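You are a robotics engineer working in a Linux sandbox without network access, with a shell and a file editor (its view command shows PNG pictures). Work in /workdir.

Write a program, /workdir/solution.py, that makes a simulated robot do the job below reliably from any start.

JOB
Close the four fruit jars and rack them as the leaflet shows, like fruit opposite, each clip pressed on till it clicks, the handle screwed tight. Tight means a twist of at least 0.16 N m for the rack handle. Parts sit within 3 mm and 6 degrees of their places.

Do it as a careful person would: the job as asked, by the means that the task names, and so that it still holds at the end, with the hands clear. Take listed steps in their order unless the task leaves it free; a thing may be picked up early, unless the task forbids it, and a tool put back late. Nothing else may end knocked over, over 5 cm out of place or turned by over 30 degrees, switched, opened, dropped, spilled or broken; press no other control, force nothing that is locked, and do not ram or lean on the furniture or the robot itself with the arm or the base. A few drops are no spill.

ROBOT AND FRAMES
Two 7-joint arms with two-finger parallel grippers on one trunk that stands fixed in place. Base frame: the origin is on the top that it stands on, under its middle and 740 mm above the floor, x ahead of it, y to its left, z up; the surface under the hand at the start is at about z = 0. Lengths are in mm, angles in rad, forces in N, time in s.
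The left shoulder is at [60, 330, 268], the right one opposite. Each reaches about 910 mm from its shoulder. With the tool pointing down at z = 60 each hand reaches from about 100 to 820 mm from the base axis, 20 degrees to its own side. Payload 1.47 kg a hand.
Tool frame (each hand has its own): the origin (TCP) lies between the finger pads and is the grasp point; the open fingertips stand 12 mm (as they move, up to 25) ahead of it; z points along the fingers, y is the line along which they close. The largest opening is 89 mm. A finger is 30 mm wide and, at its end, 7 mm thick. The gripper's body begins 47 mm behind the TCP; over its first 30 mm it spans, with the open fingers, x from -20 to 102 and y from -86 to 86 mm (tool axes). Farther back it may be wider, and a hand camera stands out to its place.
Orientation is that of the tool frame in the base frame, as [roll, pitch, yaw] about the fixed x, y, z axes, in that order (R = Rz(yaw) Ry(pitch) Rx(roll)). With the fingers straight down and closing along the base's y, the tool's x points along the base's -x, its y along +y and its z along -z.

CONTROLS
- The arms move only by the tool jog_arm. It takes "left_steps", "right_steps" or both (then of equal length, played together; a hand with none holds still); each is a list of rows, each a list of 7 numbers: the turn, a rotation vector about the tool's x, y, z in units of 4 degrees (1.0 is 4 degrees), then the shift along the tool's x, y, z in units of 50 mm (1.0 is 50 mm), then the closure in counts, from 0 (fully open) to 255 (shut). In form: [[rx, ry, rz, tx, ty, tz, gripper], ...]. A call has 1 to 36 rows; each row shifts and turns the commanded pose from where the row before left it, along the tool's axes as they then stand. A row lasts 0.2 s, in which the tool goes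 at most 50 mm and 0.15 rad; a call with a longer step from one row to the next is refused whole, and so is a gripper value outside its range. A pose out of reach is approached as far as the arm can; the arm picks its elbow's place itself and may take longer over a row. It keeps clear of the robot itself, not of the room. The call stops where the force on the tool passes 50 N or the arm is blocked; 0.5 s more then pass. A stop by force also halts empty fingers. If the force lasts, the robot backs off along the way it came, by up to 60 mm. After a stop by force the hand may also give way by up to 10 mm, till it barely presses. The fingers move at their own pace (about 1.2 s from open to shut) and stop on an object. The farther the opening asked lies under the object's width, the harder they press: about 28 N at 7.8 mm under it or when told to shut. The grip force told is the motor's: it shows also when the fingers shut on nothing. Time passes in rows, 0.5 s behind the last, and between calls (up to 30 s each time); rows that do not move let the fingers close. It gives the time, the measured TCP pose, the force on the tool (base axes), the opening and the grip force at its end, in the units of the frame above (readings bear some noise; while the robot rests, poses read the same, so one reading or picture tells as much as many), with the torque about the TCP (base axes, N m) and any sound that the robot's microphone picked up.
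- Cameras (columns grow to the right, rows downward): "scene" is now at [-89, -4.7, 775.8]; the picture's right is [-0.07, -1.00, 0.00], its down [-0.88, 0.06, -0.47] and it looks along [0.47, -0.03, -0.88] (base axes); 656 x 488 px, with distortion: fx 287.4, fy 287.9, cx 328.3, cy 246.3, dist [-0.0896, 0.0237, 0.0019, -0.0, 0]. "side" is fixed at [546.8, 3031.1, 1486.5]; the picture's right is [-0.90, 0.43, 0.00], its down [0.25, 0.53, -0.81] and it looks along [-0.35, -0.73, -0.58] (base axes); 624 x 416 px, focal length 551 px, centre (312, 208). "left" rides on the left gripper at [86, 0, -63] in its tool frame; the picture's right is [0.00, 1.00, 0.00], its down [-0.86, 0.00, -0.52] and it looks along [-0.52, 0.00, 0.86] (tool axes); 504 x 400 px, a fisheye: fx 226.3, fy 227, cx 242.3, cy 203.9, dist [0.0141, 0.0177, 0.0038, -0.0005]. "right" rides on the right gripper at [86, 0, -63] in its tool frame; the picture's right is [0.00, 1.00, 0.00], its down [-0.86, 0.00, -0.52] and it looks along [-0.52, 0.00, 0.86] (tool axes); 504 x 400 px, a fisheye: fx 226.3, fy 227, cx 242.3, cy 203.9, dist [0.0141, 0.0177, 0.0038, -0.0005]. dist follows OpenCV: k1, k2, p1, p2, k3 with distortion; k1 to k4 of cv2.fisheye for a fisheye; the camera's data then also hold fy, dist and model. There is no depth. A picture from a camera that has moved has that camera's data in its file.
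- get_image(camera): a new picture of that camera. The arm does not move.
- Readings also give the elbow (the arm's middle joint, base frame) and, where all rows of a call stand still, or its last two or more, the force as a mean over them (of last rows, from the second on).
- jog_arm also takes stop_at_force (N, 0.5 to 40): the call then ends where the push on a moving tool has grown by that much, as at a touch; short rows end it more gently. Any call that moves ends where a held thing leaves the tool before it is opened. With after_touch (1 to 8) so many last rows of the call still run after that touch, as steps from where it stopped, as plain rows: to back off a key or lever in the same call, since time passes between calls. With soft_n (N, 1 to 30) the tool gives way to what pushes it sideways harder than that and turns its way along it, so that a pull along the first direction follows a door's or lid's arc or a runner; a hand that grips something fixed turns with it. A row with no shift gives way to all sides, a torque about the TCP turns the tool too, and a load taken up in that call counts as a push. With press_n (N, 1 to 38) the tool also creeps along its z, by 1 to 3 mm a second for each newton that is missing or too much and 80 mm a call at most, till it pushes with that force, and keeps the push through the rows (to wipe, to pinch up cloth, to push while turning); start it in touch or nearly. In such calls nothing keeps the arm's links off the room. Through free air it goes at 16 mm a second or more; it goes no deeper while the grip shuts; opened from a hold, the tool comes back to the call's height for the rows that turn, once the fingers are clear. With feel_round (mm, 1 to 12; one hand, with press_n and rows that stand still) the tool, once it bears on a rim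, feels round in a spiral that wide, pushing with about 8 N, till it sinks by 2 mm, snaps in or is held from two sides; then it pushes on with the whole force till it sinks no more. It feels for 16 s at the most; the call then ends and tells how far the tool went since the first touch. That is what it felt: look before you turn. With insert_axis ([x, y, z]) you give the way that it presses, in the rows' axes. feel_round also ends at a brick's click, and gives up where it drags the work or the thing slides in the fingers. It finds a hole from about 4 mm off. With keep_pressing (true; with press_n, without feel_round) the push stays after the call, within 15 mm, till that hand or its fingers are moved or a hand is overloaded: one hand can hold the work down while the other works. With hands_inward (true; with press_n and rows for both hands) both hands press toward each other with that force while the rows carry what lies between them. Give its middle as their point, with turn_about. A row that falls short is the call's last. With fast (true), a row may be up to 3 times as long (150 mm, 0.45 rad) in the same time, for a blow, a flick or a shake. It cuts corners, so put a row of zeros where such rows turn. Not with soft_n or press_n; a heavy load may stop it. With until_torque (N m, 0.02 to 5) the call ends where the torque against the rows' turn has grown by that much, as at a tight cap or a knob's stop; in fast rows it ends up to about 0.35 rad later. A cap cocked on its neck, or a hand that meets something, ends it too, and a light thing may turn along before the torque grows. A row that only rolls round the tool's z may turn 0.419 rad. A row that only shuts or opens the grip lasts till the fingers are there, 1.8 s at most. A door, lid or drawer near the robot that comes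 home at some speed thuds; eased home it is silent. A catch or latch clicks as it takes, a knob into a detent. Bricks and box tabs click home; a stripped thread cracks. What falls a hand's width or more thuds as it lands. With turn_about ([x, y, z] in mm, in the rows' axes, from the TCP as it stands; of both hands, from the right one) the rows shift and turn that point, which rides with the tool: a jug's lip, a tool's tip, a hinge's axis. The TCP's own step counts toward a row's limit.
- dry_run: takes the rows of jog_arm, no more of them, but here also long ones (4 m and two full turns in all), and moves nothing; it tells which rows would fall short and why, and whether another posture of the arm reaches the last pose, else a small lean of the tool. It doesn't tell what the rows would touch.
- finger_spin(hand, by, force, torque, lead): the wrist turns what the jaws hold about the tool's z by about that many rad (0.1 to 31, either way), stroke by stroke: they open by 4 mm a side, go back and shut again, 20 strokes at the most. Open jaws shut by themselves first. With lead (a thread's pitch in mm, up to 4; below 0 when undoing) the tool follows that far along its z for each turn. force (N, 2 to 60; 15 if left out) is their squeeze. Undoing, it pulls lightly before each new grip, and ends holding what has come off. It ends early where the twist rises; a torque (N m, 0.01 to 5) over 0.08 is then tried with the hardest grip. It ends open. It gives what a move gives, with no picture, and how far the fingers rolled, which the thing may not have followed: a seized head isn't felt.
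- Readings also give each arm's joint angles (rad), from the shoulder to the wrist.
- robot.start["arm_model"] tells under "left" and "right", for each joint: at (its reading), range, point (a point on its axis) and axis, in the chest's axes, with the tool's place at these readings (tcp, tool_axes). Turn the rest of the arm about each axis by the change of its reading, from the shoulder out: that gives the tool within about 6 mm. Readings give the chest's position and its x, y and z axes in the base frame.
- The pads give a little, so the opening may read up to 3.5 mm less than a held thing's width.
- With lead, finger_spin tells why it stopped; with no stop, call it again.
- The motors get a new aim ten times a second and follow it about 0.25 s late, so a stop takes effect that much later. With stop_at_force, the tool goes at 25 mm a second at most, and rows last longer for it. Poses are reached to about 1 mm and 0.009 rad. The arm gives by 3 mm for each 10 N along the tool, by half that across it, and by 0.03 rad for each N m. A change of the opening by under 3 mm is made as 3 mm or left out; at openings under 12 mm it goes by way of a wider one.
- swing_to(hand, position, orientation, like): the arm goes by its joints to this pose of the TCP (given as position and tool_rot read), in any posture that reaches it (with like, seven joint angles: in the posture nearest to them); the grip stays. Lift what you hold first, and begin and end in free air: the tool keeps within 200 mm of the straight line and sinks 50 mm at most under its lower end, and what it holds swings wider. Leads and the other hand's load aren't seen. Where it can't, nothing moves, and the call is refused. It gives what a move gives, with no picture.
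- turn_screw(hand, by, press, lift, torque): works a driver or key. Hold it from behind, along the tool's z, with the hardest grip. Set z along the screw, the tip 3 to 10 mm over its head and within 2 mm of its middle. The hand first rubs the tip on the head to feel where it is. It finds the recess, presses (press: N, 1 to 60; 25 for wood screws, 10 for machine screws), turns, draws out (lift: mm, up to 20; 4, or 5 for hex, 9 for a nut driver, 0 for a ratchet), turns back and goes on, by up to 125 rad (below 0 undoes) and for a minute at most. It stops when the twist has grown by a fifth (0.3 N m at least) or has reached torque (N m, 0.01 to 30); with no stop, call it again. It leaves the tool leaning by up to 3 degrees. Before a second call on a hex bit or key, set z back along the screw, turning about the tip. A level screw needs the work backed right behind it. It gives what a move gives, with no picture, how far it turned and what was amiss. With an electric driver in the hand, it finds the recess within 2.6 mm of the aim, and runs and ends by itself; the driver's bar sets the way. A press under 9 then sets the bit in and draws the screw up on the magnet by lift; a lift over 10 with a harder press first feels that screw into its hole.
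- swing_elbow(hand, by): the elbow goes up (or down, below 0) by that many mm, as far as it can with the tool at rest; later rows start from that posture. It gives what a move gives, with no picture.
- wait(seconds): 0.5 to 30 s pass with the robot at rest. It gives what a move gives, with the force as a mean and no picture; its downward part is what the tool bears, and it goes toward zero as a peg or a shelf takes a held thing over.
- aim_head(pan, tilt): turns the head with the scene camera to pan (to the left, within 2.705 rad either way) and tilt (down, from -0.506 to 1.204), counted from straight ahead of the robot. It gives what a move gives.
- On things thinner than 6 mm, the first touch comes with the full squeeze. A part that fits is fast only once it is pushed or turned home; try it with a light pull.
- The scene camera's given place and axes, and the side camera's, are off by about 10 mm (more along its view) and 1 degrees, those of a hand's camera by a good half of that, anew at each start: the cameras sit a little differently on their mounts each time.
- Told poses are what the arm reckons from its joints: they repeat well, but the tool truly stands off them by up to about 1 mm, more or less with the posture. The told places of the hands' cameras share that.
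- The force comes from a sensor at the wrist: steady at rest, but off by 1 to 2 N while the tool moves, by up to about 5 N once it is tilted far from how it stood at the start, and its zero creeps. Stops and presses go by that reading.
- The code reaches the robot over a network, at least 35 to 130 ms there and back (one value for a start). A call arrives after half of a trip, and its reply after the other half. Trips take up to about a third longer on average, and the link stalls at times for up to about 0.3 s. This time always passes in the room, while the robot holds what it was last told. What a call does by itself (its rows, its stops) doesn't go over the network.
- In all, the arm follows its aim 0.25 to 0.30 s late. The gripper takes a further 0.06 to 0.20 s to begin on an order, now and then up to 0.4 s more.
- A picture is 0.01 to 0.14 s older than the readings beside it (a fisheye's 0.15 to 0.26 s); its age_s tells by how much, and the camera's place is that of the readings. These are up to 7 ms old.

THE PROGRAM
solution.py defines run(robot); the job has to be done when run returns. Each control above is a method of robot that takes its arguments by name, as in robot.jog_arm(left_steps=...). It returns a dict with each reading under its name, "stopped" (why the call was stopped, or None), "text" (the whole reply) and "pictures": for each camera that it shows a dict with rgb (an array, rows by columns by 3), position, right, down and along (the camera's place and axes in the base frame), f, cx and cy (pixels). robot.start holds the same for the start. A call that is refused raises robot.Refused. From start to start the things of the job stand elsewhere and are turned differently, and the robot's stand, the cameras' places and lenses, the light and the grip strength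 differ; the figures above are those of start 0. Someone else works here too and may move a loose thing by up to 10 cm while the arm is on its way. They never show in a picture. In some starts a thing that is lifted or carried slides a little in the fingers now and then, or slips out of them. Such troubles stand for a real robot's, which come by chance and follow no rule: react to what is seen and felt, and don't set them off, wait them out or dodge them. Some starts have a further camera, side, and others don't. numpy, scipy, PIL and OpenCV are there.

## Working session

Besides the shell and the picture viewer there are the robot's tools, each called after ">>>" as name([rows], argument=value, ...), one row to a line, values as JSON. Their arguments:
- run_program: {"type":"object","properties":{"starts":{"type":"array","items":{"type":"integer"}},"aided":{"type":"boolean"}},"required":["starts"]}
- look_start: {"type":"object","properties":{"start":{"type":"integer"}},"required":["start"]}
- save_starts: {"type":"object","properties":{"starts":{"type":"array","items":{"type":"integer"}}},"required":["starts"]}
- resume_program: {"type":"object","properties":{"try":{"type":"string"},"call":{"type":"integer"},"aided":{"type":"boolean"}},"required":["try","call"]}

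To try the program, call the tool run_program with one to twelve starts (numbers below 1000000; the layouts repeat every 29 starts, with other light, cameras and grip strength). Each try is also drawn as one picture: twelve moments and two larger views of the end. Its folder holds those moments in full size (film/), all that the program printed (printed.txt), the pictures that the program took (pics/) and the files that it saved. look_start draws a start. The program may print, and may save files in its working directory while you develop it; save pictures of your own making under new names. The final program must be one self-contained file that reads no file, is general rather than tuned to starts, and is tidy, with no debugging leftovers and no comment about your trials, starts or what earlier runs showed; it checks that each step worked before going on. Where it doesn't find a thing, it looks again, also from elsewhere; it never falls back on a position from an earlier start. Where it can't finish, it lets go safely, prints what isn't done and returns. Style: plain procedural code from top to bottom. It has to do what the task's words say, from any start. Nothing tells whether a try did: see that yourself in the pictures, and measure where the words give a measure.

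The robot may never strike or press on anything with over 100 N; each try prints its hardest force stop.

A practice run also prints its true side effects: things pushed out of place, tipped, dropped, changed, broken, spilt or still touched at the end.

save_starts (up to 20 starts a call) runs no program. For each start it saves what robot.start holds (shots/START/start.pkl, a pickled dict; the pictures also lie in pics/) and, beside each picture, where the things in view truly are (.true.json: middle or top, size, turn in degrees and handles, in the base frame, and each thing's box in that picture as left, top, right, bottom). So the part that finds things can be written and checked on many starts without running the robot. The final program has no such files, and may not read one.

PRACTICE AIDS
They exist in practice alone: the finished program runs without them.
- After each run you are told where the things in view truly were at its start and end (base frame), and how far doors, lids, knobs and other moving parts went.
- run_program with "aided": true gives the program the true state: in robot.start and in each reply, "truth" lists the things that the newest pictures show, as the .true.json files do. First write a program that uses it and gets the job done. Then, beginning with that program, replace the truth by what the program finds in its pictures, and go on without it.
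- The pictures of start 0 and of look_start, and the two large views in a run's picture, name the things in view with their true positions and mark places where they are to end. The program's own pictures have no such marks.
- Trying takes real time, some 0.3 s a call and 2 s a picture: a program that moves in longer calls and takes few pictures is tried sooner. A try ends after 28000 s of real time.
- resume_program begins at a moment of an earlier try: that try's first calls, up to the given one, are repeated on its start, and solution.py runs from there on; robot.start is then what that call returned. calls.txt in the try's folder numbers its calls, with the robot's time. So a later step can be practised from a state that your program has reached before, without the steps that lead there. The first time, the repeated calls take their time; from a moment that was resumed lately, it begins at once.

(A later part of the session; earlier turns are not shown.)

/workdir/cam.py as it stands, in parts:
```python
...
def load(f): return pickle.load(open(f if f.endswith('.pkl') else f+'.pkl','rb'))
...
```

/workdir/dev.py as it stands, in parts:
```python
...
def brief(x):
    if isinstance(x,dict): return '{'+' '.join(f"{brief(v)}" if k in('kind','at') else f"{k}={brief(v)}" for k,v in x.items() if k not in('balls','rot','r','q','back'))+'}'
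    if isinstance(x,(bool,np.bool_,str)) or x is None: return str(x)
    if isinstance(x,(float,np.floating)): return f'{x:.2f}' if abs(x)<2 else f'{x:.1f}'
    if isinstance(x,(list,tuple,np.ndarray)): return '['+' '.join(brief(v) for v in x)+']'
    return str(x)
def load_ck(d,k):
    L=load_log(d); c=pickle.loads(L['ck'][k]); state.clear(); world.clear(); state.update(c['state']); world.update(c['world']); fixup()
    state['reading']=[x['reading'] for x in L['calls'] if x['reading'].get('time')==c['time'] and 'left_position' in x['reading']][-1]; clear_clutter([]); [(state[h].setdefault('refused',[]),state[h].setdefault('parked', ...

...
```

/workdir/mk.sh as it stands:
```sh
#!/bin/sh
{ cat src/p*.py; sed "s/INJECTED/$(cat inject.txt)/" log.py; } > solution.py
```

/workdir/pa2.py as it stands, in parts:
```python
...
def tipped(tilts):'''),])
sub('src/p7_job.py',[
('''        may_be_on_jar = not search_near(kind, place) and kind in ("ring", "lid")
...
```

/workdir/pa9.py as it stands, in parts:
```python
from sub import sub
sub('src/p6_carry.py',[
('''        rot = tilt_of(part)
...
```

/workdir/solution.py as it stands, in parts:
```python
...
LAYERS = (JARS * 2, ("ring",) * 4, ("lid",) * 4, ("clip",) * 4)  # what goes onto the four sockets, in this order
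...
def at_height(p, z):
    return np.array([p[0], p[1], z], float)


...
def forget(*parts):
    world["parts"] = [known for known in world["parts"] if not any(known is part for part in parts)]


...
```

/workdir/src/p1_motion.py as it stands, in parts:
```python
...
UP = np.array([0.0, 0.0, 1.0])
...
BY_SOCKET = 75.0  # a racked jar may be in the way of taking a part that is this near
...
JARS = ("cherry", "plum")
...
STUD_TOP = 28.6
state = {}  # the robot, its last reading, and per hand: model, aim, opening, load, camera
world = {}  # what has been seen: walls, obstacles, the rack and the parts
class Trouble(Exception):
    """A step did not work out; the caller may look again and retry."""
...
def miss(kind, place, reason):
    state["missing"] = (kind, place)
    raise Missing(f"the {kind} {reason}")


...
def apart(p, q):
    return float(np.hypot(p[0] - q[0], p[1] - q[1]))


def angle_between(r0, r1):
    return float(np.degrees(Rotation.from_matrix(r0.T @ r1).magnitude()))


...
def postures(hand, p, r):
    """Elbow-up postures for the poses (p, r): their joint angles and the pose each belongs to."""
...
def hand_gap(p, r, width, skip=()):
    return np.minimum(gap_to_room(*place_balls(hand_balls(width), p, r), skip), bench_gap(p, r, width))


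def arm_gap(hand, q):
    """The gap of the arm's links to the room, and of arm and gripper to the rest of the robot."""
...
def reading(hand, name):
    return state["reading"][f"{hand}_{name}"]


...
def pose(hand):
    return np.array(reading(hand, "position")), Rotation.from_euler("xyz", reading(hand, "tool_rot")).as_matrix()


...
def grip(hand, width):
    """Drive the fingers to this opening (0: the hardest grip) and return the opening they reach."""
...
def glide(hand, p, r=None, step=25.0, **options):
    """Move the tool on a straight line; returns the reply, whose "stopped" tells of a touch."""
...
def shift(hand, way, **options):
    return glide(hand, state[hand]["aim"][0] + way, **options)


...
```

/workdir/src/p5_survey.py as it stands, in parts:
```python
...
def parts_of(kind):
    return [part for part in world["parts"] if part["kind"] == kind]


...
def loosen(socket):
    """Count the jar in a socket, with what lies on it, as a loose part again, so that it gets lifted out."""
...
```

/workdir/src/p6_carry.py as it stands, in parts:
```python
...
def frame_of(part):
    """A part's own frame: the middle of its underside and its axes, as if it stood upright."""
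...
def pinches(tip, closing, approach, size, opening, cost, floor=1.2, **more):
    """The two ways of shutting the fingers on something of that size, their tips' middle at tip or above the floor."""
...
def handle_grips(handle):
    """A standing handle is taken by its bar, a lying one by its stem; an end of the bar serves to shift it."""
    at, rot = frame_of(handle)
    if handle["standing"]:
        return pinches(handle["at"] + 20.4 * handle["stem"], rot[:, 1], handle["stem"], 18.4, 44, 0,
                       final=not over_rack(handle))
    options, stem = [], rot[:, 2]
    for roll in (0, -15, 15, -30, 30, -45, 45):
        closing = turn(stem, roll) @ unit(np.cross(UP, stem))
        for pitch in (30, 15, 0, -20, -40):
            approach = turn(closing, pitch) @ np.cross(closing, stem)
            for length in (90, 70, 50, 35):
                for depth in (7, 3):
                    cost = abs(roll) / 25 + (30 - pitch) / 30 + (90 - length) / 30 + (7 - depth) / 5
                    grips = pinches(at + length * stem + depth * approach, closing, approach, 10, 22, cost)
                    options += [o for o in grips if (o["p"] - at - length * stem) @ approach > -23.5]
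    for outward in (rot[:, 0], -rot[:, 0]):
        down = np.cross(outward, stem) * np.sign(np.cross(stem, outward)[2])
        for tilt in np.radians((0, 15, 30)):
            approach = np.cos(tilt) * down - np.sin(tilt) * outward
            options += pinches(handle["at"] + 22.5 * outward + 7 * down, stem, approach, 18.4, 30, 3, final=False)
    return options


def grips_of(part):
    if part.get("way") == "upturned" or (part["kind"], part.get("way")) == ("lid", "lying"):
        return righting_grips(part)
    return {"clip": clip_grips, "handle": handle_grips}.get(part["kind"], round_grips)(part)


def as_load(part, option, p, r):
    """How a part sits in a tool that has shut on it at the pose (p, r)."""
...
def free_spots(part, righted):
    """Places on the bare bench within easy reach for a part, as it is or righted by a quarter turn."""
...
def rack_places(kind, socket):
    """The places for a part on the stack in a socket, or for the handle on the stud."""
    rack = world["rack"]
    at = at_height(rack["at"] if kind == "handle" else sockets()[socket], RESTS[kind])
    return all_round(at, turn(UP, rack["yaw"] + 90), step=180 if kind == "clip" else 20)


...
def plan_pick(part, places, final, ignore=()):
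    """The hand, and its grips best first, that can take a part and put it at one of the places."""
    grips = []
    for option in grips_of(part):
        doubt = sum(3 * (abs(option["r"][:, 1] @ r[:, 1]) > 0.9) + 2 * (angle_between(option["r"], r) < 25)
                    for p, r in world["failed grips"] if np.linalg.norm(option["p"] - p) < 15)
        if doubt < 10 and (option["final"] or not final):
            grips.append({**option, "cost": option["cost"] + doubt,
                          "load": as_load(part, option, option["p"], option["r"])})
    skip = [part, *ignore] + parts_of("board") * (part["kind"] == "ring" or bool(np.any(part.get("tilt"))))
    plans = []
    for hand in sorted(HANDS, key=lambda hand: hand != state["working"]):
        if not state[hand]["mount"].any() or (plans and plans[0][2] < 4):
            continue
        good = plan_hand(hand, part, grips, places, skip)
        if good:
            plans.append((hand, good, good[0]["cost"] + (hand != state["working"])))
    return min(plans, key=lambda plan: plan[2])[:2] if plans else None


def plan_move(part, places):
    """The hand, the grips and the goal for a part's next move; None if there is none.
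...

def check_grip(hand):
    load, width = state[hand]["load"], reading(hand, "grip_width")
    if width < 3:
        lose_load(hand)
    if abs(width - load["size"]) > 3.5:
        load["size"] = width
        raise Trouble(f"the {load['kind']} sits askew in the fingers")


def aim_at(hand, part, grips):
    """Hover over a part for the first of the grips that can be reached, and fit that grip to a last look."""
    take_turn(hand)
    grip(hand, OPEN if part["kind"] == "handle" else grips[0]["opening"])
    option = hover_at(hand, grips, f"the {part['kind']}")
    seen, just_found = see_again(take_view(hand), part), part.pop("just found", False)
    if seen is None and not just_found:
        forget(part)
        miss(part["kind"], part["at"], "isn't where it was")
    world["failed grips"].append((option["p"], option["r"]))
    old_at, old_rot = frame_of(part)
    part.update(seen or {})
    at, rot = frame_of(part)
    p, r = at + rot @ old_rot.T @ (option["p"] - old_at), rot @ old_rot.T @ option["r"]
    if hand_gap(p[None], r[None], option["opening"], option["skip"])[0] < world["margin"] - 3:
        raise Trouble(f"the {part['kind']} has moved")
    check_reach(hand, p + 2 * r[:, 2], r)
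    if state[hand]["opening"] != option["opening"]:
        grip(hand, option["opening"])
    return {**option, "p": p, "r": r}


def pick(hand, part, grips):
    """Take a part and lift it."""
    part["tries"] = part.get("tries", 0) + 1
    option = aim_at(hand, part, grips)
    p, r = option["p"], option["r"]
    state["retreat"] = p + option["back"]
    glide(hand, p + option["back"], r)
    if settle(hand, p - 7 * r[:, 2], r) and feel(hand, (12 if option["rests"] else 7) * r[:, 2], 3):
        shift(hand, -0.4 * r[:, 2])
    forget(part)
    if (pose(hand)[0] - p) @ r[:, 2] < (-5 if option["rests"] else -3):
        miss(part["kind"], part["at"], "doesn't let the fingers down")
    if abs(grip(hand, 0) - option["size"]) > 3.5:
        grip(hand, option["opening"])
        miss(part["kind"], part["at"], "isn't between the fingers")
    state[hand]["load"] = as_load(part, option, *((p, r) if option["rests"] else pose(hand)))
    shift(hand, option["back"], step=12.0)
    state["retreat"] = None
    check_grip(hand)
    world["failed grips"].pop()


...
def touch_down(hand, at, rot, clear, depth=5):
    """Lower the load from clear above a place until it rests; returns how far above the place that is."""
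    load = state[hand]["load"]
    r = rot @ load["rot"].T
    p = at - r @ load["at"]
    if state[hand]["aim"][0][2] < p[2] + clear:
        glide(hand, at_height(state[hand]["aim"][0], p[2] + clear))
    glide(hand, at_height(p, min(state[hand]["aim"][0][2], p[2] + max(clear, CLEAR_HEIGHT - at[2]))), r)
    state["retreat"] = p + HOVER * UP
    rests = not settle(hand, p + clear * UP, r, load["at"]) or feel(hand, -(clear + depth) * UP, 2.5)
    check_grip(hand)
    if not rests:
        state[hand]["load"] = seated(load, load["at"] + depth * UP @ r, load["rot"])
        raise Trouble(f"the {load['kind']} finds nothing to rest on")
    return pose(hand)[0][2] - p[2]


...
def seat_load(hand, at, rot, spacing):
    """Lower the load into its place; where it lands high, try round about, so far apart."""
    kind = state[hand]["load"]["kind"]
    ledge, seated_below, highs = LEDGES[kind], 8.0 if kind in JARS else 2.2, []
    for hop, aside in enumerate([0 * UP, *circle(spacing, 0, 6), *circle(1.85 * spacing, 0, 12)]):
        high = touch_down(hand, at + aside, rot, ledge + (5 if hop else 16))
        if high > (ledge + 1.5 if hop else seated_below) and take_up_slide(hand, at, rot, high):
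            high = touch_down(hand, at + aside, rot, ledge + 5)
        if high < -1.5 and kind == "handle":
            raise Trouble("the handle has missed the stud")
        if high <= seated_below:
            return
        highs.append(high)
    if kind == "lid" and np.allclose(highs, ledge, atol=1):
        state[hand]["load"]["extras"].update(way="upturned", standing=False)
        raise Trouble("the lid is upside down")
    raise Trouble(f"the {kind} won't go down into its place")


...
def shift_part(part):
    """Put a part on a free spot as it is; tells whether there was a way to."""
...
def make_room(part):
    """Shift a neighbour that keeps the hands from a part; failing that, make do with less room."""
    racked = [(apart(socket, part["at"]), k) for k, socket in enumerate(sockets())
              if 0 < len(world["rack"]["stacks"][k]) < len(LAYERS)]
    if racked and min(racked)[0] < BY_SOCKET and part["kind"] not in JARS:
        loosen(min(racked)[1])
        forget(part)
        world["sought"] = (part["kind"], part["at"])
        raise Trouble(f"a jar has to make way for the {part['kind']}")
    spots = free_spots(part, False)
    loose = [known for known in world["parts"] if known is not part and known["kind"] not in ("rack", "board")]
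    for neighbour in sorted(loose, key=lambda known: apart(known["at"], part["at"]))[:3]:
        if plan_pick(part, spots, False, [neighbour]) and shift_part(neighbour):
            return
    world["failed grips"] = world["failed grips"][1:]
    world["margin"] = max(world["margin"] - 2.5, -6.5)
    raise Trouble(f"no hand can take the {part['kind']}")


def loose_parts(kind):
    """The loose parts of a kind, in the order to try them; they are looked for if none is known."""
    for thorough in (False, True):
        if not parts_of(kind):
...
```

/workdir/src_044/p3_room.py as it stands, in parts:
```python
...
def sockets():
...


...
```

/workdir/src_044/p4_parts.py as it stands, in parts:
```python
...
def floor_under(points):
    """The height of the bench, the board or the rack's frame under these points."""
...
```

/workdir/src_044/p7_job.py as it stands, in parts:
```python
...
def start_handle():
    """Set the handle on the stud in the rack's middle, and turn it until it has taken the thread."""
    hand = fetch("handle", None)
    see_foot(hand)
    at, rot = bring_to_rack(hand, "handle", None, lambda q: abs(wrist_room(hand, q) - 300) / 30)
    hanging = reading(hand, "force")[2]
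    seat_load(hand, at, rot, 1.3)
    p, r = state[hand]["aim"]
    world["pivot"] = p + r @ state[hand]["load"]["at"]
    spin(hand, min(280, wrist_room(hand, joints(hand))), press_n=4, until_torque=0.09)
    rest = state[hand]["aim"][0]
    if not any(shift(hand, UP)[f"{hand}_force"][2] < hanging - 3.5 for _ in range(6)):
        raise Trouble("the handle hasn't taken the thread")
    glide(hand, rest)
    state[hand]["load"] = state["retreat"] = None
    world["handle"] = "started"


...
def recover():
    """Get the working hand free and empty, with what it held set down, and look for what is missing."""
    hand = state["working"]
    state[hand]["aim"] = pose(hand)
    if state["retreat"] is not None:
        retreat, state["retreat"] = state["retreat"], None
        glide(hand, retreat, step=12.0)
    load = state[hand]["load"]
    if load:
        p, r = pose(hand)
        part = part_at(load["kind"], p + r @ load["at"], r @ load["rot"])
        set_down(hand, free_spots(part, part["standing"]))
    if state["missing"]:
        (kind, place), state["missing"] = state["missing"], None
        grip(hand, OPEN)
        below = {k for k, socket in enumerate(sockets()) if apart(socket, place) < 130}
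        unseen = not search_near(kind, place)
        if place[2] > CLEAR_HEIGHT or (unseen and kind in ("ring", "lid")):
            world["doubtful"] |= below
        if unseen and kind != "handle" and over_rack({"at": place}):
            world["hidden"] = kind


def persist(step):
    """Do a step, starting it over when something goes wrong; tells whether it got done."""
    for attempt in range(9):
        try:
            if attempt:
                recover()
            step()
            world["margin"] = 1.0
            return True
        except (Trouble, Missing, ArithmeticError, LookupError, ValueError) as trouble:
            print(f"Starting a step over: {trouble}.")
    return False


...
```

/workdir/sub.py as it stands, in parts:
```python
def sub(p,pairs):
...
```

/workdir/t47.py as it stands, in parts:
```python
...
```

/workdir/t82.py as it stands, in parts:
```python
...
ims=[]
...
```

View /workdir/v/a.png

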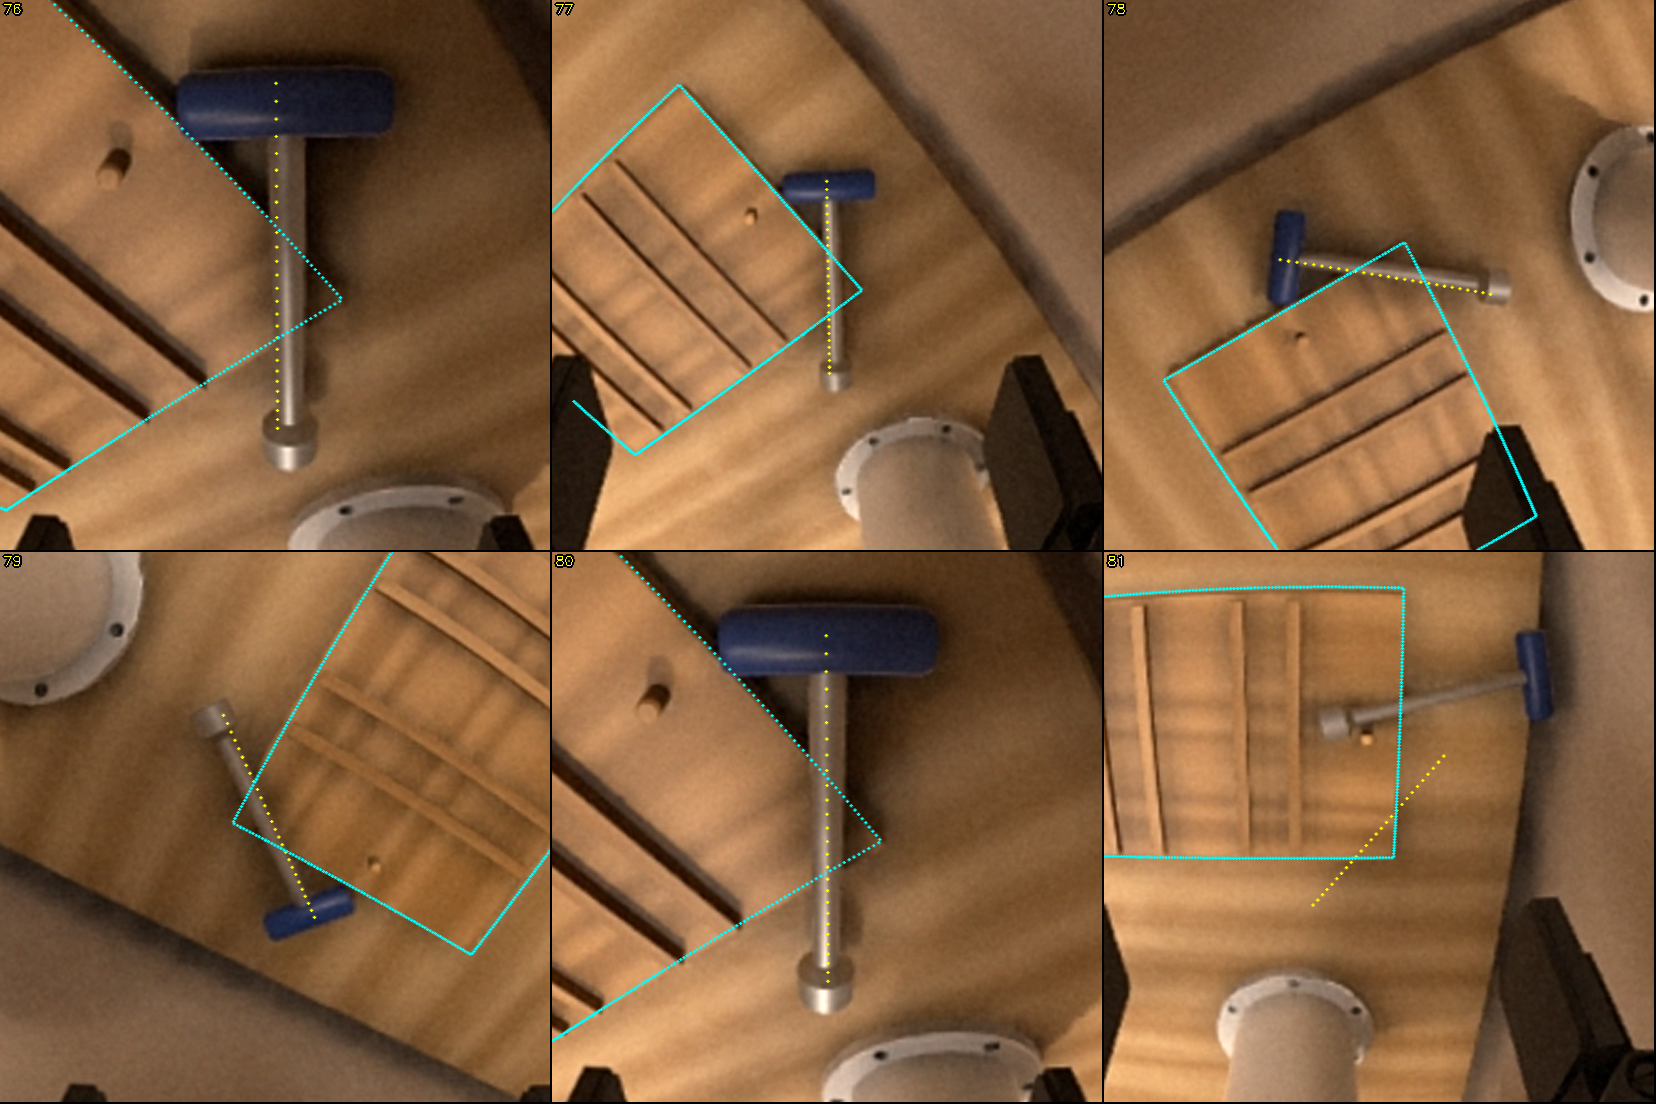

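```bash
cd /workdir && python t82.py 043_start149 82,83,84,85,86,90; python t47.py 043_start149 975 987 rack | cut -c1-200;  python t47.py 043_start149 1015 1027 rack | cut -c1-200
```

```text
board {board [281.5 -426.2 0.00] yaw=-1.85}
82 {handle [169.0 -372.1 10.9] axis=[-0.99 -0.13 0.00] stem=[0.13 -0.99 0.03] standing=False score=0.64 tries=1} []
board {board [281.5 -426.2 0.00] yaw=-1.85}
83 {handle [169.0 -372.1 10.9] axis=[-0.99 -0.13 0.00] stem=[0.13 -0.99 0.03] standing=False score=0.64 tries=1} []
board {board [281.5 -426.2 0.00] yaw=-1.85}
84 {handle [169.0 -372.1 10.9] axis=[-0.99 -0.13 0.00] stem=[0.13 -0.99 0.03] standing=False score=0.64 tries=1} []
board {board [281.5 -426.2 0.00] yaw=-1.85}
85 {handle [169.0 -372.1 10.9] axis=[-0.99 -0.13 0.00] stem=[0.13 -0.99 0.03] standing=False score=0.64 tries=1} []
board {board [281.5 -426.2 0.00] yaw=-1.85}
86 {handle [169.5 -370.9 15.9] axis=[-0.99 -0.10 0.00] stem=[0.09 -1.00 -0.02] standing=False score=0.79 just found=True tries=1} []
board {board [281.5 -426.2 0.00] yaw=-1.85}
90 {handle [169.9 -370.5 11.1] axis=[-0.99 -0.10 0.00] stem=[0.09 -1.00 -0.01] standing=False score=0.77 just found=True tries=1} []
{side=[0.00 -1.00 0.00] edge=637.0 ahead=[1.00 0.00 0.00] foot=498.0 leaflets=[[-410.0 21.0] [115.0 551.0]]}
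975.7 hover_at/travel [334.9 -383.0 218.6] 88.3 0.2 [0.1, 0.0, -0.8] [354.0, -206.0, 15.0] 0  
977.1 hover_at/travel [227.8 -406.2 105.1] 88.3 0.2 [-0.1, 0.1, -0.9] [354.0, -206.0, 15.0] 0  
977.1 aim_at/take_view None None None None [354.0, -206.0, 15.0] 0  
977.1 aim_at/check_reach None None None None [354.0, -206.0, 15.0] 0  
979.1 aim_at/grip [228.3 -406.2 105.4] 22.3 0.1 [-0.1, 0.0, -0.9] [354.0, -206.0, 15.0] 0  
980.0 pick/glide [228.3 -406.2 105.4] 22.3 0.0 [-0.2, 0.1, -0.9] [354.0, -206.0, 15.0] 0  
983.7 settle/glide [189.8 -413.5 37.9] 22.3 0.1 [-0.1, -0.3, -1.0] [354.0, -206.0, 15.0] 0  
984.8 shift/glide [188.9 -413.6 37.2] 22.3 0.0 [-0.1, 0.0, -1.0] [354.0, -206.0, 15.0] 0 stopped in row 2 (right hand): the force on the tool changed 
985.6 shift/glide [189.2 -413.6 37.3] 22.3 0.0 [0.3, 0.7, 0.4] [354.0, -206.0, 15.0] 0  
1015.9 hover_at/travel [227.0 -432.3 105.2] 88.8 0.0 [0.2, 0.4, -0.9] [354.0, -206.0, 15.0] 0  
1015.9 aim_at/take_view None None None None [354.0, -206.0, 15.0] 0  
1015.9 aim_at/check_reach None None None None [354.0, -206.0, 15.0] 0  
1018.2 aim_at/grip [227.0 -432.4 105.3] 21.6 0.0 [0.0, 0.3, -1.1] [354.0, -206.0, 15.0] 0  
1019.1 pick/glide [227.0 -432.4 105.3] 21.6 0.1 [0.0, 0.3, -1.1] [354.0, -206.0, 15.0] 0  
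1022.8 settle/glide [188.3 -433.8 37.9] 21.6 0.1 [0.1, -0.1, -1.0] [354.0, -206.0, 15.0] 0  
1023.6 settle/glide [188.3 -434.9 37.9] 21.6 0.1 [0.2, 0.0, -1.0] [354.0, -206.0, 15.0] 0  
1024.5 settle/glide [188.0 -434.8 36.8] 21.6 0.2 [0.1, 0.2, -1.1] [354.0, -206.0, 15.0] 0  
1025.7 shift/glide [187.0 -434.4 35.5] 21.6 0.1 [-0.2, 0.4, -0.8] [354.0, -206.0, 15.0] 0 stopped in row 3 (right hand): the force on the tool changed 
1026.5 shift/glide [187.1 -434.5 35.5] 21.6 0.1 [-0.2, 0.3, -0.8] [354.0, -206.0, 15.0] 0  
```

View /workdir/v/a.png

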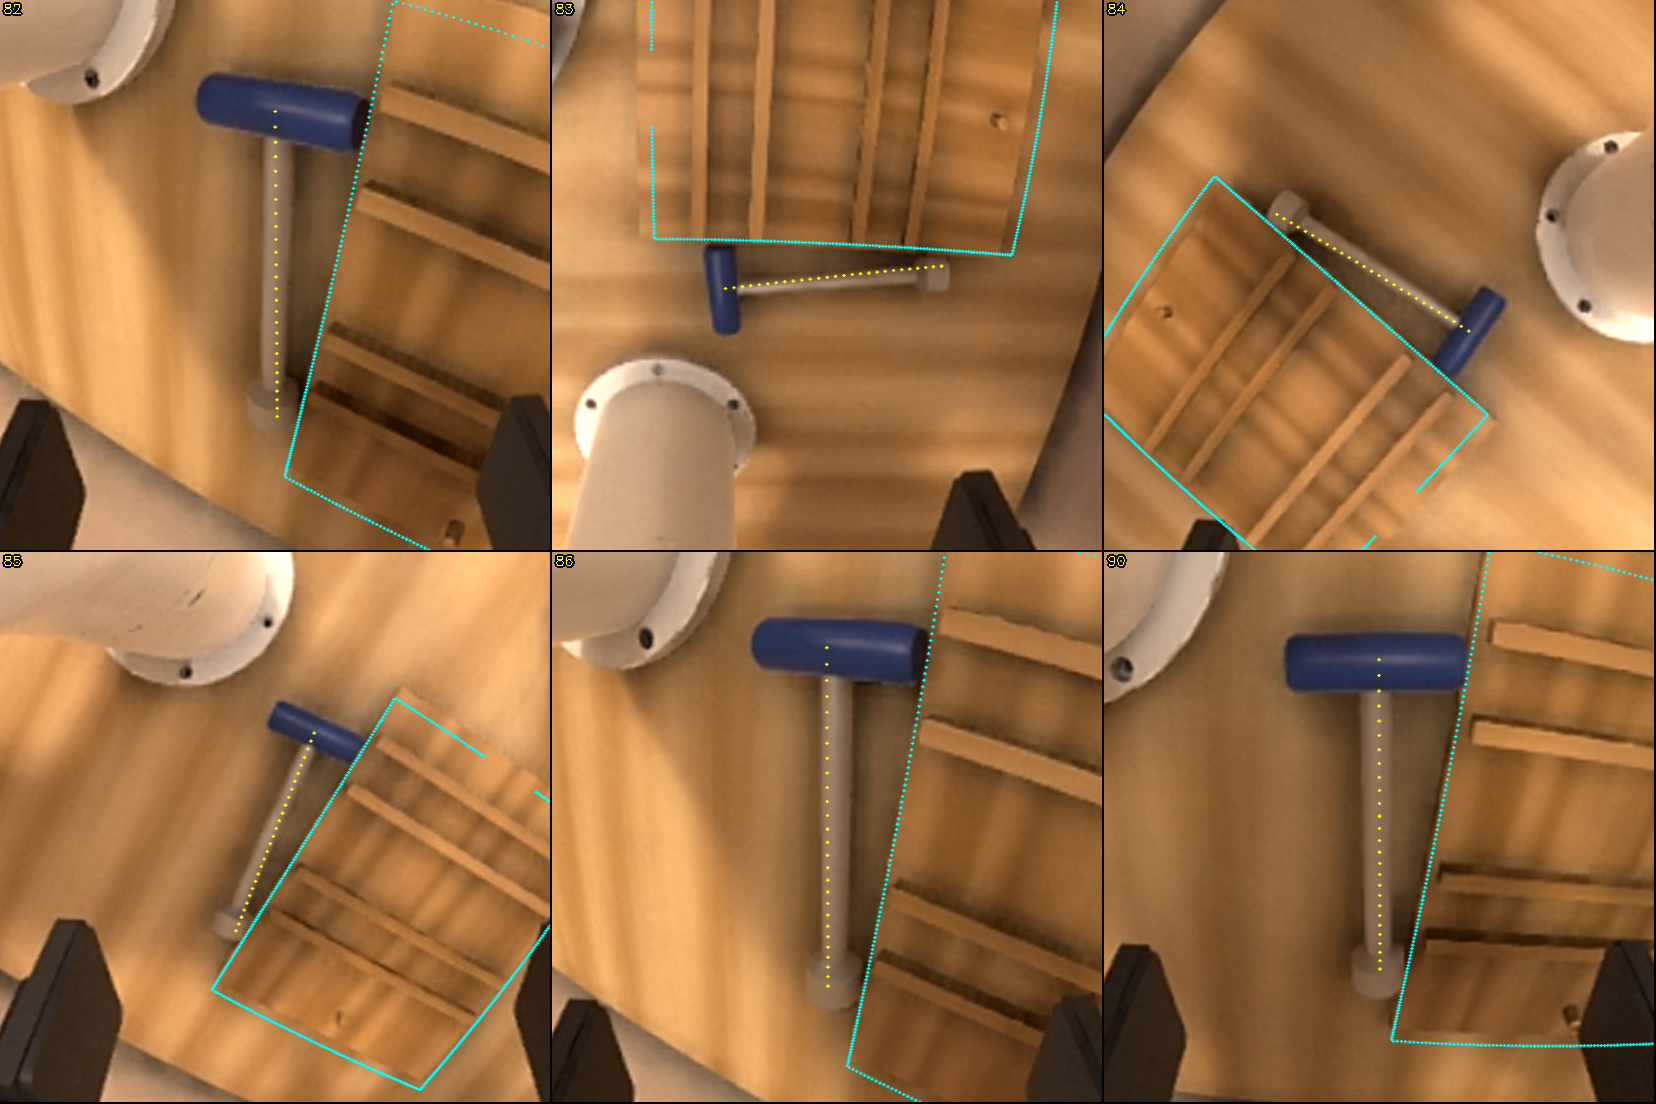

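```bash
cd /workdir && cat > pb1.py <<'EOF'
from sub import sub
sub('src/p6_carry.py',[
("""            for length in (90, 70, 50, 35):
                for depth in (7, 3):
                    cost = abs(roll) / 25 + (30 - pitch) / 30 + (90 - length) / 30 + (7 - depth) / 5
                    grips = pinches(at + length * stem + depth * approach, closing, approach, 10, 22, cost)
                    options += [o for o in grips if (o["p"] - at - length * stem) @ approach > -23.5]
""","""            for length, point, floor in zip(lengths, points, floors):
                for depth in (7, 3):
                    cost = abs(roll) / 25 + (30 - pitch) / 30 + (90 - length) / 30 + (7 - depth) / 5
                    grips = pinches(point + depth * approach, closing, approach, 10, 22, cost, floor + 1.2)
                    options += [o for o in grips if (o["p"] - point) @ approach > -23.5]
"""),
("""    options, stem = [], rot[:, 2]
""","""    options, stem, lengths = [], rot[:, 2], (90, 70, 50, 35)
    points = at + np.outer(lengths, stem)
    floors = floor_under(points)
    points[:, 2] = np.maximum(points[:, 2], floors + 5)
"""),
("""        doubt = sum(3 * (abs(option["r"][:, 1] @ r[:, 1]) > 0.9) + 2 * (angle_between(option["r"], r) < 25)
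                    for p, r in world["failed grips"] if np.linalg.norm(option["p"] - p) < 15)
""","""        doubt = sum(3 * (apart(option["p"], p) < 15 and abs(option["r"][:, 1] @ r[:, 1]) > 0.9)
                    + 2 * (angle_between(option["r"], r) < 25)
                    for p, r in world["failed grips"] if apart(option["p"], p) < 45)
"""),
("""def aim_at(hand, part, grips):
""","""def is_held_down(hand):
    \"\"\"Whether the load stays where it is under a light pull.\"\"\"
    rest, hanging = state[hand]["aim"][0], state[hand]["load"]["hanging"]
    held = any(shift(hand, UP)[f"{hand}_force"][2] < hanging - 3.5 for _ in range(6))
    if held:
        glide(hand, rest)
    return held


def on_thread(hand):
    \"\"\"Whether the load is the handle and has taken the stud's thread; it then counts as started, not as a load.\"\"\"
    load, (p, r) = state[hand]["load"], state[hand]["aim"]
    foot = p + r @ load["at"]
    if load["kind"] == "handle" and np.linalg.norm(foot - world["rack"]["at"] - STUD_TOP * UP) < 25 and is_held_down(hand):
        state[hand]["load"] = state["retreat"] = None
        world.update(handle="started", pivot=foot)
    return world["handle"] == "started"


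def check_free(hand):
    \"\"\"Make sure that lifting the load won't take the rack along.\"\"\"
    if on_thread(hand):
        raise Trouble("the handle is on its thread already")


def aim_at(hand, part, grips):
"""),
("""    if abs(grip(hand, 0) - option["size"]) > 3.5:
        grip(hand, option["opening"])
        miss(part["kind"], part["at"], "isn't between the fingers")
    state[hand]["load"] = as_load(part, option, *((p, r) if option["rests"] else pose(hand)))
""","""    hanging = reading(hand, "force")[2] - 1
    if abs(grip(hand, 0) - option["size"]) > 3.5:
        grip(hand, option["opening"])
        miss(part["kind"], part["at"], "isn't between the fingers")
    state[hand]["load"] = {**as_load(part, option, *((p, r) if option["rests"] else pose(hand))), "hanging": hanging}
    check_free(hand)
"""),
("""    check_grip(hand)
    return option["place"]
""","""    check_grip(hand)
    state[hand]["load"]["hanging"] = reading(hand, "force")[2]
    return option["place"]
"""),
("""    if state[hand]["aim"][0][2] < p[2] + clear:
        glide""","""    if state[hand]["aim"][0][2] < p[2] + clear:
        check_free(hand)
        glide"""),
("""8.0 if kind in JARS else 2.2, []""","""{"lid": 2.2, "handle": 3.8}.get(kind, 8.0), []"""),
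])
sub('src/p7_job.py',[
("""    hanging = reading(hand, "force")[2]
    seat_load(hand, at, rot, 1.3)
""","""    seat_load(hand, at, rot, 1.3)
"""),
("""    rest = state[hand]["aim"][0]
    if not any(shift(hand, UP)[f"{hand}_force"][2] < hanging - 3.5 for _ in range(6)):
        raise Trouble("the handle hasn't taken the thread")
    glide(hand, rest)
    state[hand]["load"] = state["retreat"] = None
    world["handle"] = "started"
""","""    if not on_thread(hand):
        raise Trouble("the handle hasn't taken the thread")
"""),
("""    if state["retreat"] is not None:
        retreat""","""    if state[hand]["load"]:
        check_free(hand)
    if state["retreat"] is not None:
        retreat"""),
("for attempt in range(9):","for attempt in range(14):"),
])
EOF
python pb1.py; cat t79.py; python t79.py
```

```text
exec(open('dev.py').read())
load_ck('045_start152',10); r=parts_of('ring')[0]; print(brief(r),brief(parts_of('handle')))
pl=plan_move(r,rack_places('ring',3)); print(pl and (pl[0],brief(pl[1][0])))
{ring [289.6 -110.5 9.5] tilt=[19.2 -9.8] score=0.74 just found=False} [{handle [301.1 -103.1 12.1] axis=[0.52 0.86 0.00] stem=[0.86 -0.51 -0.00] standing=False score=0.61}]
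None
```

```bash
cd /workdir && cat > t79.py <<'EOF'
exec(open('dev.py').read())
load_ck('045_start152',10); r=parts_of('ring')[0]; print(brief(r),brief(parts_of('handle')),brief(world['rack']),brief(sockets()))
print([brief(p) for p in world['parts'] if apart(p['at'],r['at'])<130])
G=grips_of(r); print(len(G))
for skip,name in (([r],'all'),([r]+parts_of('handle'),'no handle'),([r,world['rack']],'no rack')):
    g=np.array([hand_gap(o['p'][None],o['r'][None],o['opening'],skip)[0] for o in G]); print(name,np.sort(g)[::-1][:8].round(1))
pl=plan_move(r,rack_places('ring',3)); print(pl and (pl[0],brief(pl[1][0])))
k=int(np.argmin([apart(s,r['at']) for s in sockets()])); loosen(k); j=world['parts'].pop()
pl=plan_move(r,rack_places('ring',3)); print('jar out',pl and (pl[0],brief(pl[1][0])))
EOF
python t79.py; grep -A14 "ck10" runs/045_start152/trace.txt | cut -c1-200
```

```text
{ring [289.6 -110.5 9.5] tilt=[19.2 -9.8] score=0.74 just found=False} [{handle [301.1 -103.1 12.1] axis=[0.52 0.86 0.00] stem=[0.86 -0.51 -0.00] standing=False score=0.61}] {rack [184.3 -46.8 0.00] yaw=10.1 stacks=[[cherry ring] [plum ring] [cherry ring] [plum]]} [[219.9 4.2 8.0] [133.3 -11.2 8.0] [148.7 -97.8 8.0] [235.4 -82.4 8.0]]
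['{rack [184.3 -46.8 0.00] yaw=10.1 stacks=[[cherry ring] [plum ring] [cherry ring] [plum]]}', '{handle [301.1 -103.1 12.1] axis=[0.52 0.86 0.00] stem=[0.86 -0.51 -0.00] standing=False score=0.61}', '{ring [289.6 -110.5 9.5] tilt=[19.2 -9.8] score=0.74 just found=False}']
168
all [-1.4 -1.4 -2.4 -2.6 -2.7 -2.7 -3.  -3.6]
no handle [27.3 25.6 24.7 24.3 22.1 22.1 20.2 20.2]
no rack [3.7 3.7 2.  2.  1.3 1.3 0.2 0.2]
None
jar out ('left', '{p=[275.0 -97.0 41.5] size=6.5 opening=14 cost=10.6 rests=True final=False load={ring size=6.5 opening=14 level=False extras={} [11.4 25.3 25.5]} number=109 skip=[{ring [289.6 -110.5 9.5] tilt=[19.2 -9.8] score=0.74 just found=False} {board [302.7 -271.7 0.00] yaw=0.07}]}')
== ck10 564.0 advance [2, 2, 2, 1]
564 v57 plan_pick (ring False None) [0.3s]
564 v57 make_room {ring [289.6 -110.5 9.5] tilt: [19.2 -9.8] s0.74} [0.0s]
604 v65 see_rack (True {rack [183.6 -46.9 0.0] yaw: 10.36}) [0.7s]
604 v65 take_stock [{rack [183.6 -46.9 0.0] yaw: 10.36} {board [302.7 -271.7 0.0] yaw: 0.07} {clip [299.7 -427.8 0.0] yaw: 32.11 way: lying s0.51} {clip [558.8 -364.1 0.0] yaw: 86.83 way: lying s0.5} 
604 RETRY the rack has to be cleared first
604 v65 plan_pick (plum False (right {size: 56.8 opening: 76 cost: 2.6} tilt 0)) [0.7s]
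617 v66 see_again ({plum [234.5 -83.3 8.5] tilt: [0.0 0.0] s0.6} -> {plum [238.7 -81.7 8.5] tilt: [0.0 0.0] s0.26}) [0.0s]
628 v66 pick ({plum size: 56.8 opening: 76 [0.3 -0.7 55.6]} 56.9) [0.2s]
   ~ 631.7 right [0.77, 0.03, 0.0, 2.27, -0.0, 0.84, 1.3] [0.51, 0.04, 0.26, 2.27, -0.01, 0.84, 1.3]
640 v66 touch_down ([380.0 -20.0 0.0] high 0.82) [0.1s]
== ck11 644.7 advance [2, 2, 2, 0]
660 v69 search_near ([289.6 -110.5 9.5] [{ring [287.7 -109.4 6.5] tilt: [0.0 0.0] s0.42}]) [0.9s]
== ck12 659.6 advance [2, 2, 2, 0]
660 v69 plan_pick (plum True (right {size: 56.8 opening: 76 cost: 1.55} tilt 0)) [0.7s]
```

```bash
cd /workdir && cat > pb2.py <<'EOF'
from sub import sub
sub('src/p6_carry.py',[
("""    racked = [(apart(socket, part["at"]), k) for k, socket in enumerate(sockets())
              if 0 < len(world["rack"]["stacks"][k]) < len(LAYERS)]
    if racked and min(racked)[0] < BY_SOCKET and part["kind"] not in JARS:
        loosen(min(racked)[1])
        forget(part)
        world["sought"] = (part["kind"], part["at"])
        raise Trouble(f"a jar has to make way for the {part['kind']}")
    spots = free_spots(part, False)
""","""    spots = free_spots(part, False)
"""),
("""        if plan_pick(part, spots, False, [neighbour]) and shift_part(neighbour):
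            return
""","""        if plan_pick(part, spots, False, [neighbour]) and shift_part(neighbour):
            return
    racked = [(apart(socket, part["at"]), k) for k, socket in enumerate(sockets())
              if 0 < len(world["rack"]["stacks"][k]) < len(LAYERS)]
    if racked and min(racked)[0] < BY_SOCKET and part["kind"] not in JARS:
        loosen(min(racked)[1])
        forget(part)
        world["sought"] = (part["kind"], part["at"])
        raise Trouble(f"a jar has to make way for the {part['kind']}")
"""),
("""    foot = p + r @ load["at"]
    if load["kind"] == "handle" and np.linalg.norm(foot - world["rack"]["at"] - STUD_TOP * UP) < 25 and is_held_down(hand):
""","""    foot, stud = p + r @ load["at"], at_height(world["rack"]["at"], STUD_TOP)
    if load["kind"] == "handle" and np.linalg.norm(foot - stud) < 25 and is_held_down(hand):
"""),
])
EOF
python pb2.py; cat > t83.py <<'EOF'
exec(open('dev.py').read())
for d,k in (('045_start158',18),('043_start149',None)):
    if k is None:
        k=[int(l.split()[1][2:]) for l in open(f'runs/{d}/trace.txt') if l.startswith('== ') and '[4, 4, 4, 4]' in l][0]
    load_ck(d,k); h=parts_of('handle')[0]; print(d,k,brief(h))
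    for final,goal in ((True,free_spots(h,True)),(False,free_spots(h,False))):
        pl=plan_pick(h,goal,final)
        print(final,pl and [(brief(o['cost']),brief(o['load']['at']),round(np.degrees(np.arccos(-o['r'][2,2]))),brief(hand_gap(o['p'][None],o['r'][None],o['opening'],[h])[0])) for o in pl[1][:6]])
EOF
python t83.py; sh mk.sh; python names.py solution.py | grep -v "^unused local" | head; grep -n " 564.0 s" runs/045_start152/calls.txt; grep -n " 919.7 s" runs/045_start158/calls.txt
```

```text
045_start158 18 {handle [292.6 -427.1 9.0] axis=[0.62 0.78 0.00] stem=[-0.78 0.62 0.04] standing=False score=0.72}
True None
False None
043_start149 18 {handle [169.0 -372.1 10.9] axis=[-0.99 -0.13 0.00] stem=[0.13 -0.99 0.03] standing=False score=0.64}
True [('8.2', '[-90.0 0.00 22.7]', 30, '2.2'), ('8.2', '[-90.0 0.00 22.7]', 30, '2.2'), ('8.2', '[-90.0 0.00 22.7]', 30, '2.2'), ('8.5', '[-90.0 0.00 22.7]', 30, '2.2'), ('8.5', '[-90.0 0.00 22.7]', 30, '2.2'), ('8.7', '[-90.0 0.00 22.7]', 30, '2.2')]
False [('7.3', '[84.6 0.00 -8.2]', 24, '2.8'), ('7.3', '[84.6 0.00 -8.2]', 24, '2.8'), ('7.3', '[84.6 0.00 -8.2]', 24, '2.8'), ('7.4', '[-84.6 -0.00 -8.2]', 24, '2.8'), ('7.4', '[-84.6 -0.00 -8.2]', 24, '2.8'), ('7.4', '[-84.6 -0.00 -8.2]', 24, '2.8')]
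undefined finish in run
unused globals []
long 2499 212
long 2503 170
long 2504 140
long 2510 162
long 2511 192
long 2514 291
long 2515 191
long 2517 144
406:406 564.0 s jog_arm
687:687 919.7 s jog_arm
```

```bash
cd /workdir && cat > t84.py <<'EOF'
exec(open('dev.py').read())
load_ck('045_start158',18); h=parts_of('handle')[0]
at,rot=frame_of(h); pts=at+np.outer((90,70,50,35),rot[:,2]); print(pts.round(1),floor_under(pts))
G=grips_of(h); print(len(G))
g=np.array([hand_gap(o['p'][None],o['r'][None],o['opening'],[h])[0] for o in G])
g2=np.array([hand_gap(o['p'][None],o['r'][None],o['opening'],[h]+parts_of('board'))[0] for o in G])
for i in np.argsort(-g)[:25]:
    o=G[i]; q,_=postures('right',o['p'][None],o['r'][None])
    print(brief(g[i]),brief(g2[i]),brief(o['p']),'z',brief(o['r'][:,2]),'x',brief(o['r'][:,0]),brief(o['cost']),len(q),brief(arm_gap('right',q).max()) if len(q) else None)
EOF
python t84.py
```

```text
[[ 257.6 -399.4   10.8]
 [ 242.  -387.    11.7]
 [ 226.3 -374.6   12.5]
 [ 214.6 -365.3   13.1]] [0. 8. 8. 0.]
96
4.5 34.0 [211.8 -370.2 33.8] z [0.13 0.23 -0.97] x [0.78 -0.62 -0.04] 4.2 4 -53.2
3.9 22.5 [208.4 -374.4 32.0] z [0.28 0.41 -0.87] x [0.78 -0.62 -0.04] 4.0 2 -111.7
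3.9 22.5 [208.4 -374.4 32.0] z [0.28 0.41 -0.87] x [0.78 -0.62 -0.04] 4.8 2 -111.7
2.4 29.5 [216.2 -373.5 32.9] z [-0.08 0.38 -0.92] x [0.79 -0.54 -0.29] 3.7 4 -24.1
2.4 23.0 [216.2 -373.5 32.9] z [-0.08 0.38 -0.92] x [-0.79 0.54 0.29] 3.7 4 -24.0
2.3 29.5 [216.2 -373.4 32.8] z [-0.08 0.38 -0.92] x [0.79 -0.54 -0.29] 2.9 4 -24.0
2.3 23.0 [216.2 -373.4 32.8] z [-0.08 0.38 -0.92] x [-0.79 0.54 0.29] 2.9 4 -23.9
1.87 19.9 [209.4 -361.3 33.6] z [0.24 -0.19 -0.95] x [0.75 -0.59 0.30] 4.3 0 None
1.77 1.77 [209.4 -361.3 33.6] z [0.24 -0.19 -0.95] x [-0.75 0.59 -0.30] 4.3 0 None
1.46 17.6 [215.2 -365.9 34.6] z [-0.03 0.03 -1.00] x [-0.78 0.62 0.04] 3.6 2 -44.0
1.46 40.0 [215.2 -365.9 34.6] z [-0.03 0.03 -1.00] x [0.78 -0.62 -0.04] 3.6 2 -44.0
1.46 1.62 [212.3 -369.3 30.1] z [0.13 0.23 -0.97] x [-0.78 0.62 0.04] 3.4 4 -52.9
1.46 30.3 [212.3 -369.3 30.1] z [0.13 0.23 -0.97] x [0.78 -0.62 -0.04] 3.4 4 -53.0
1.37 40.0 [227.0 -375.2 34.5] z [-0.03 0.03 -1.00] x [0.78 -0.62 -0.04] 3.1 0 None
1.37 37.2 [242.7 -387.6 34.5] z [-0.03 0.03 -1.00] x [0.78 -0.62 -0.04] 2.5 1 -33.5
1.37 28.2 [227.0 -375.2 34.5] z [-0.03 0.03 -1.00] x [-0.78 0.62 0.04] 3.1 0 None
1.37 40.0 [242.7 -387.6 34.5] z [-0.03 0.03 -1.00] x [-0.78 0.62 0.04] 2.5 2 1.60
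1.18 40.0 [227.0 -375.2 34.3] z [-0.03 0.03 -1.00] x [0.78 -0.62 -0.04] 2.3 0 None
1.18 37.2 [242.6 -387.6 34.3] z [-0.03 0.03 -1.00] x [0.78 -0.62 -0.04] 1.67 1 -33.7
1.18 28.2 [227.0 -375.2 34.3] z [-0.03 0.03 -1.00] x [-0.78 0.62 0.04] 2.3 0 None
1.18 40.0 [242.6 -387.6 34.3] z [-0.03 0.03 -1.00] x [-0.78 0.62 0.04] 1.67 2 1.76
1.16 1.16 [211.8 -370.2 33.8] z [0.13 0.23 -0.97] x [-0.78 0.62 0.04] 4.2 4 -53.1
0.71 0.71 [206.2 -365.3 32.8] z [0.39 0.00 -0.92] x [0.69 -0.66 0.29] 4.1 0 None
0.67 0.67 [206.2 -365.3 32.9] z [0.39 0.00 -0.92] x [0.69 -0.66 0.29] 4.9 0 None
0.64 0.64 [279.1 -445.2 26.8] z [-0.03 0.03 -1.00] x [0.62 0.78 0.00] 3 11 -4.3
```

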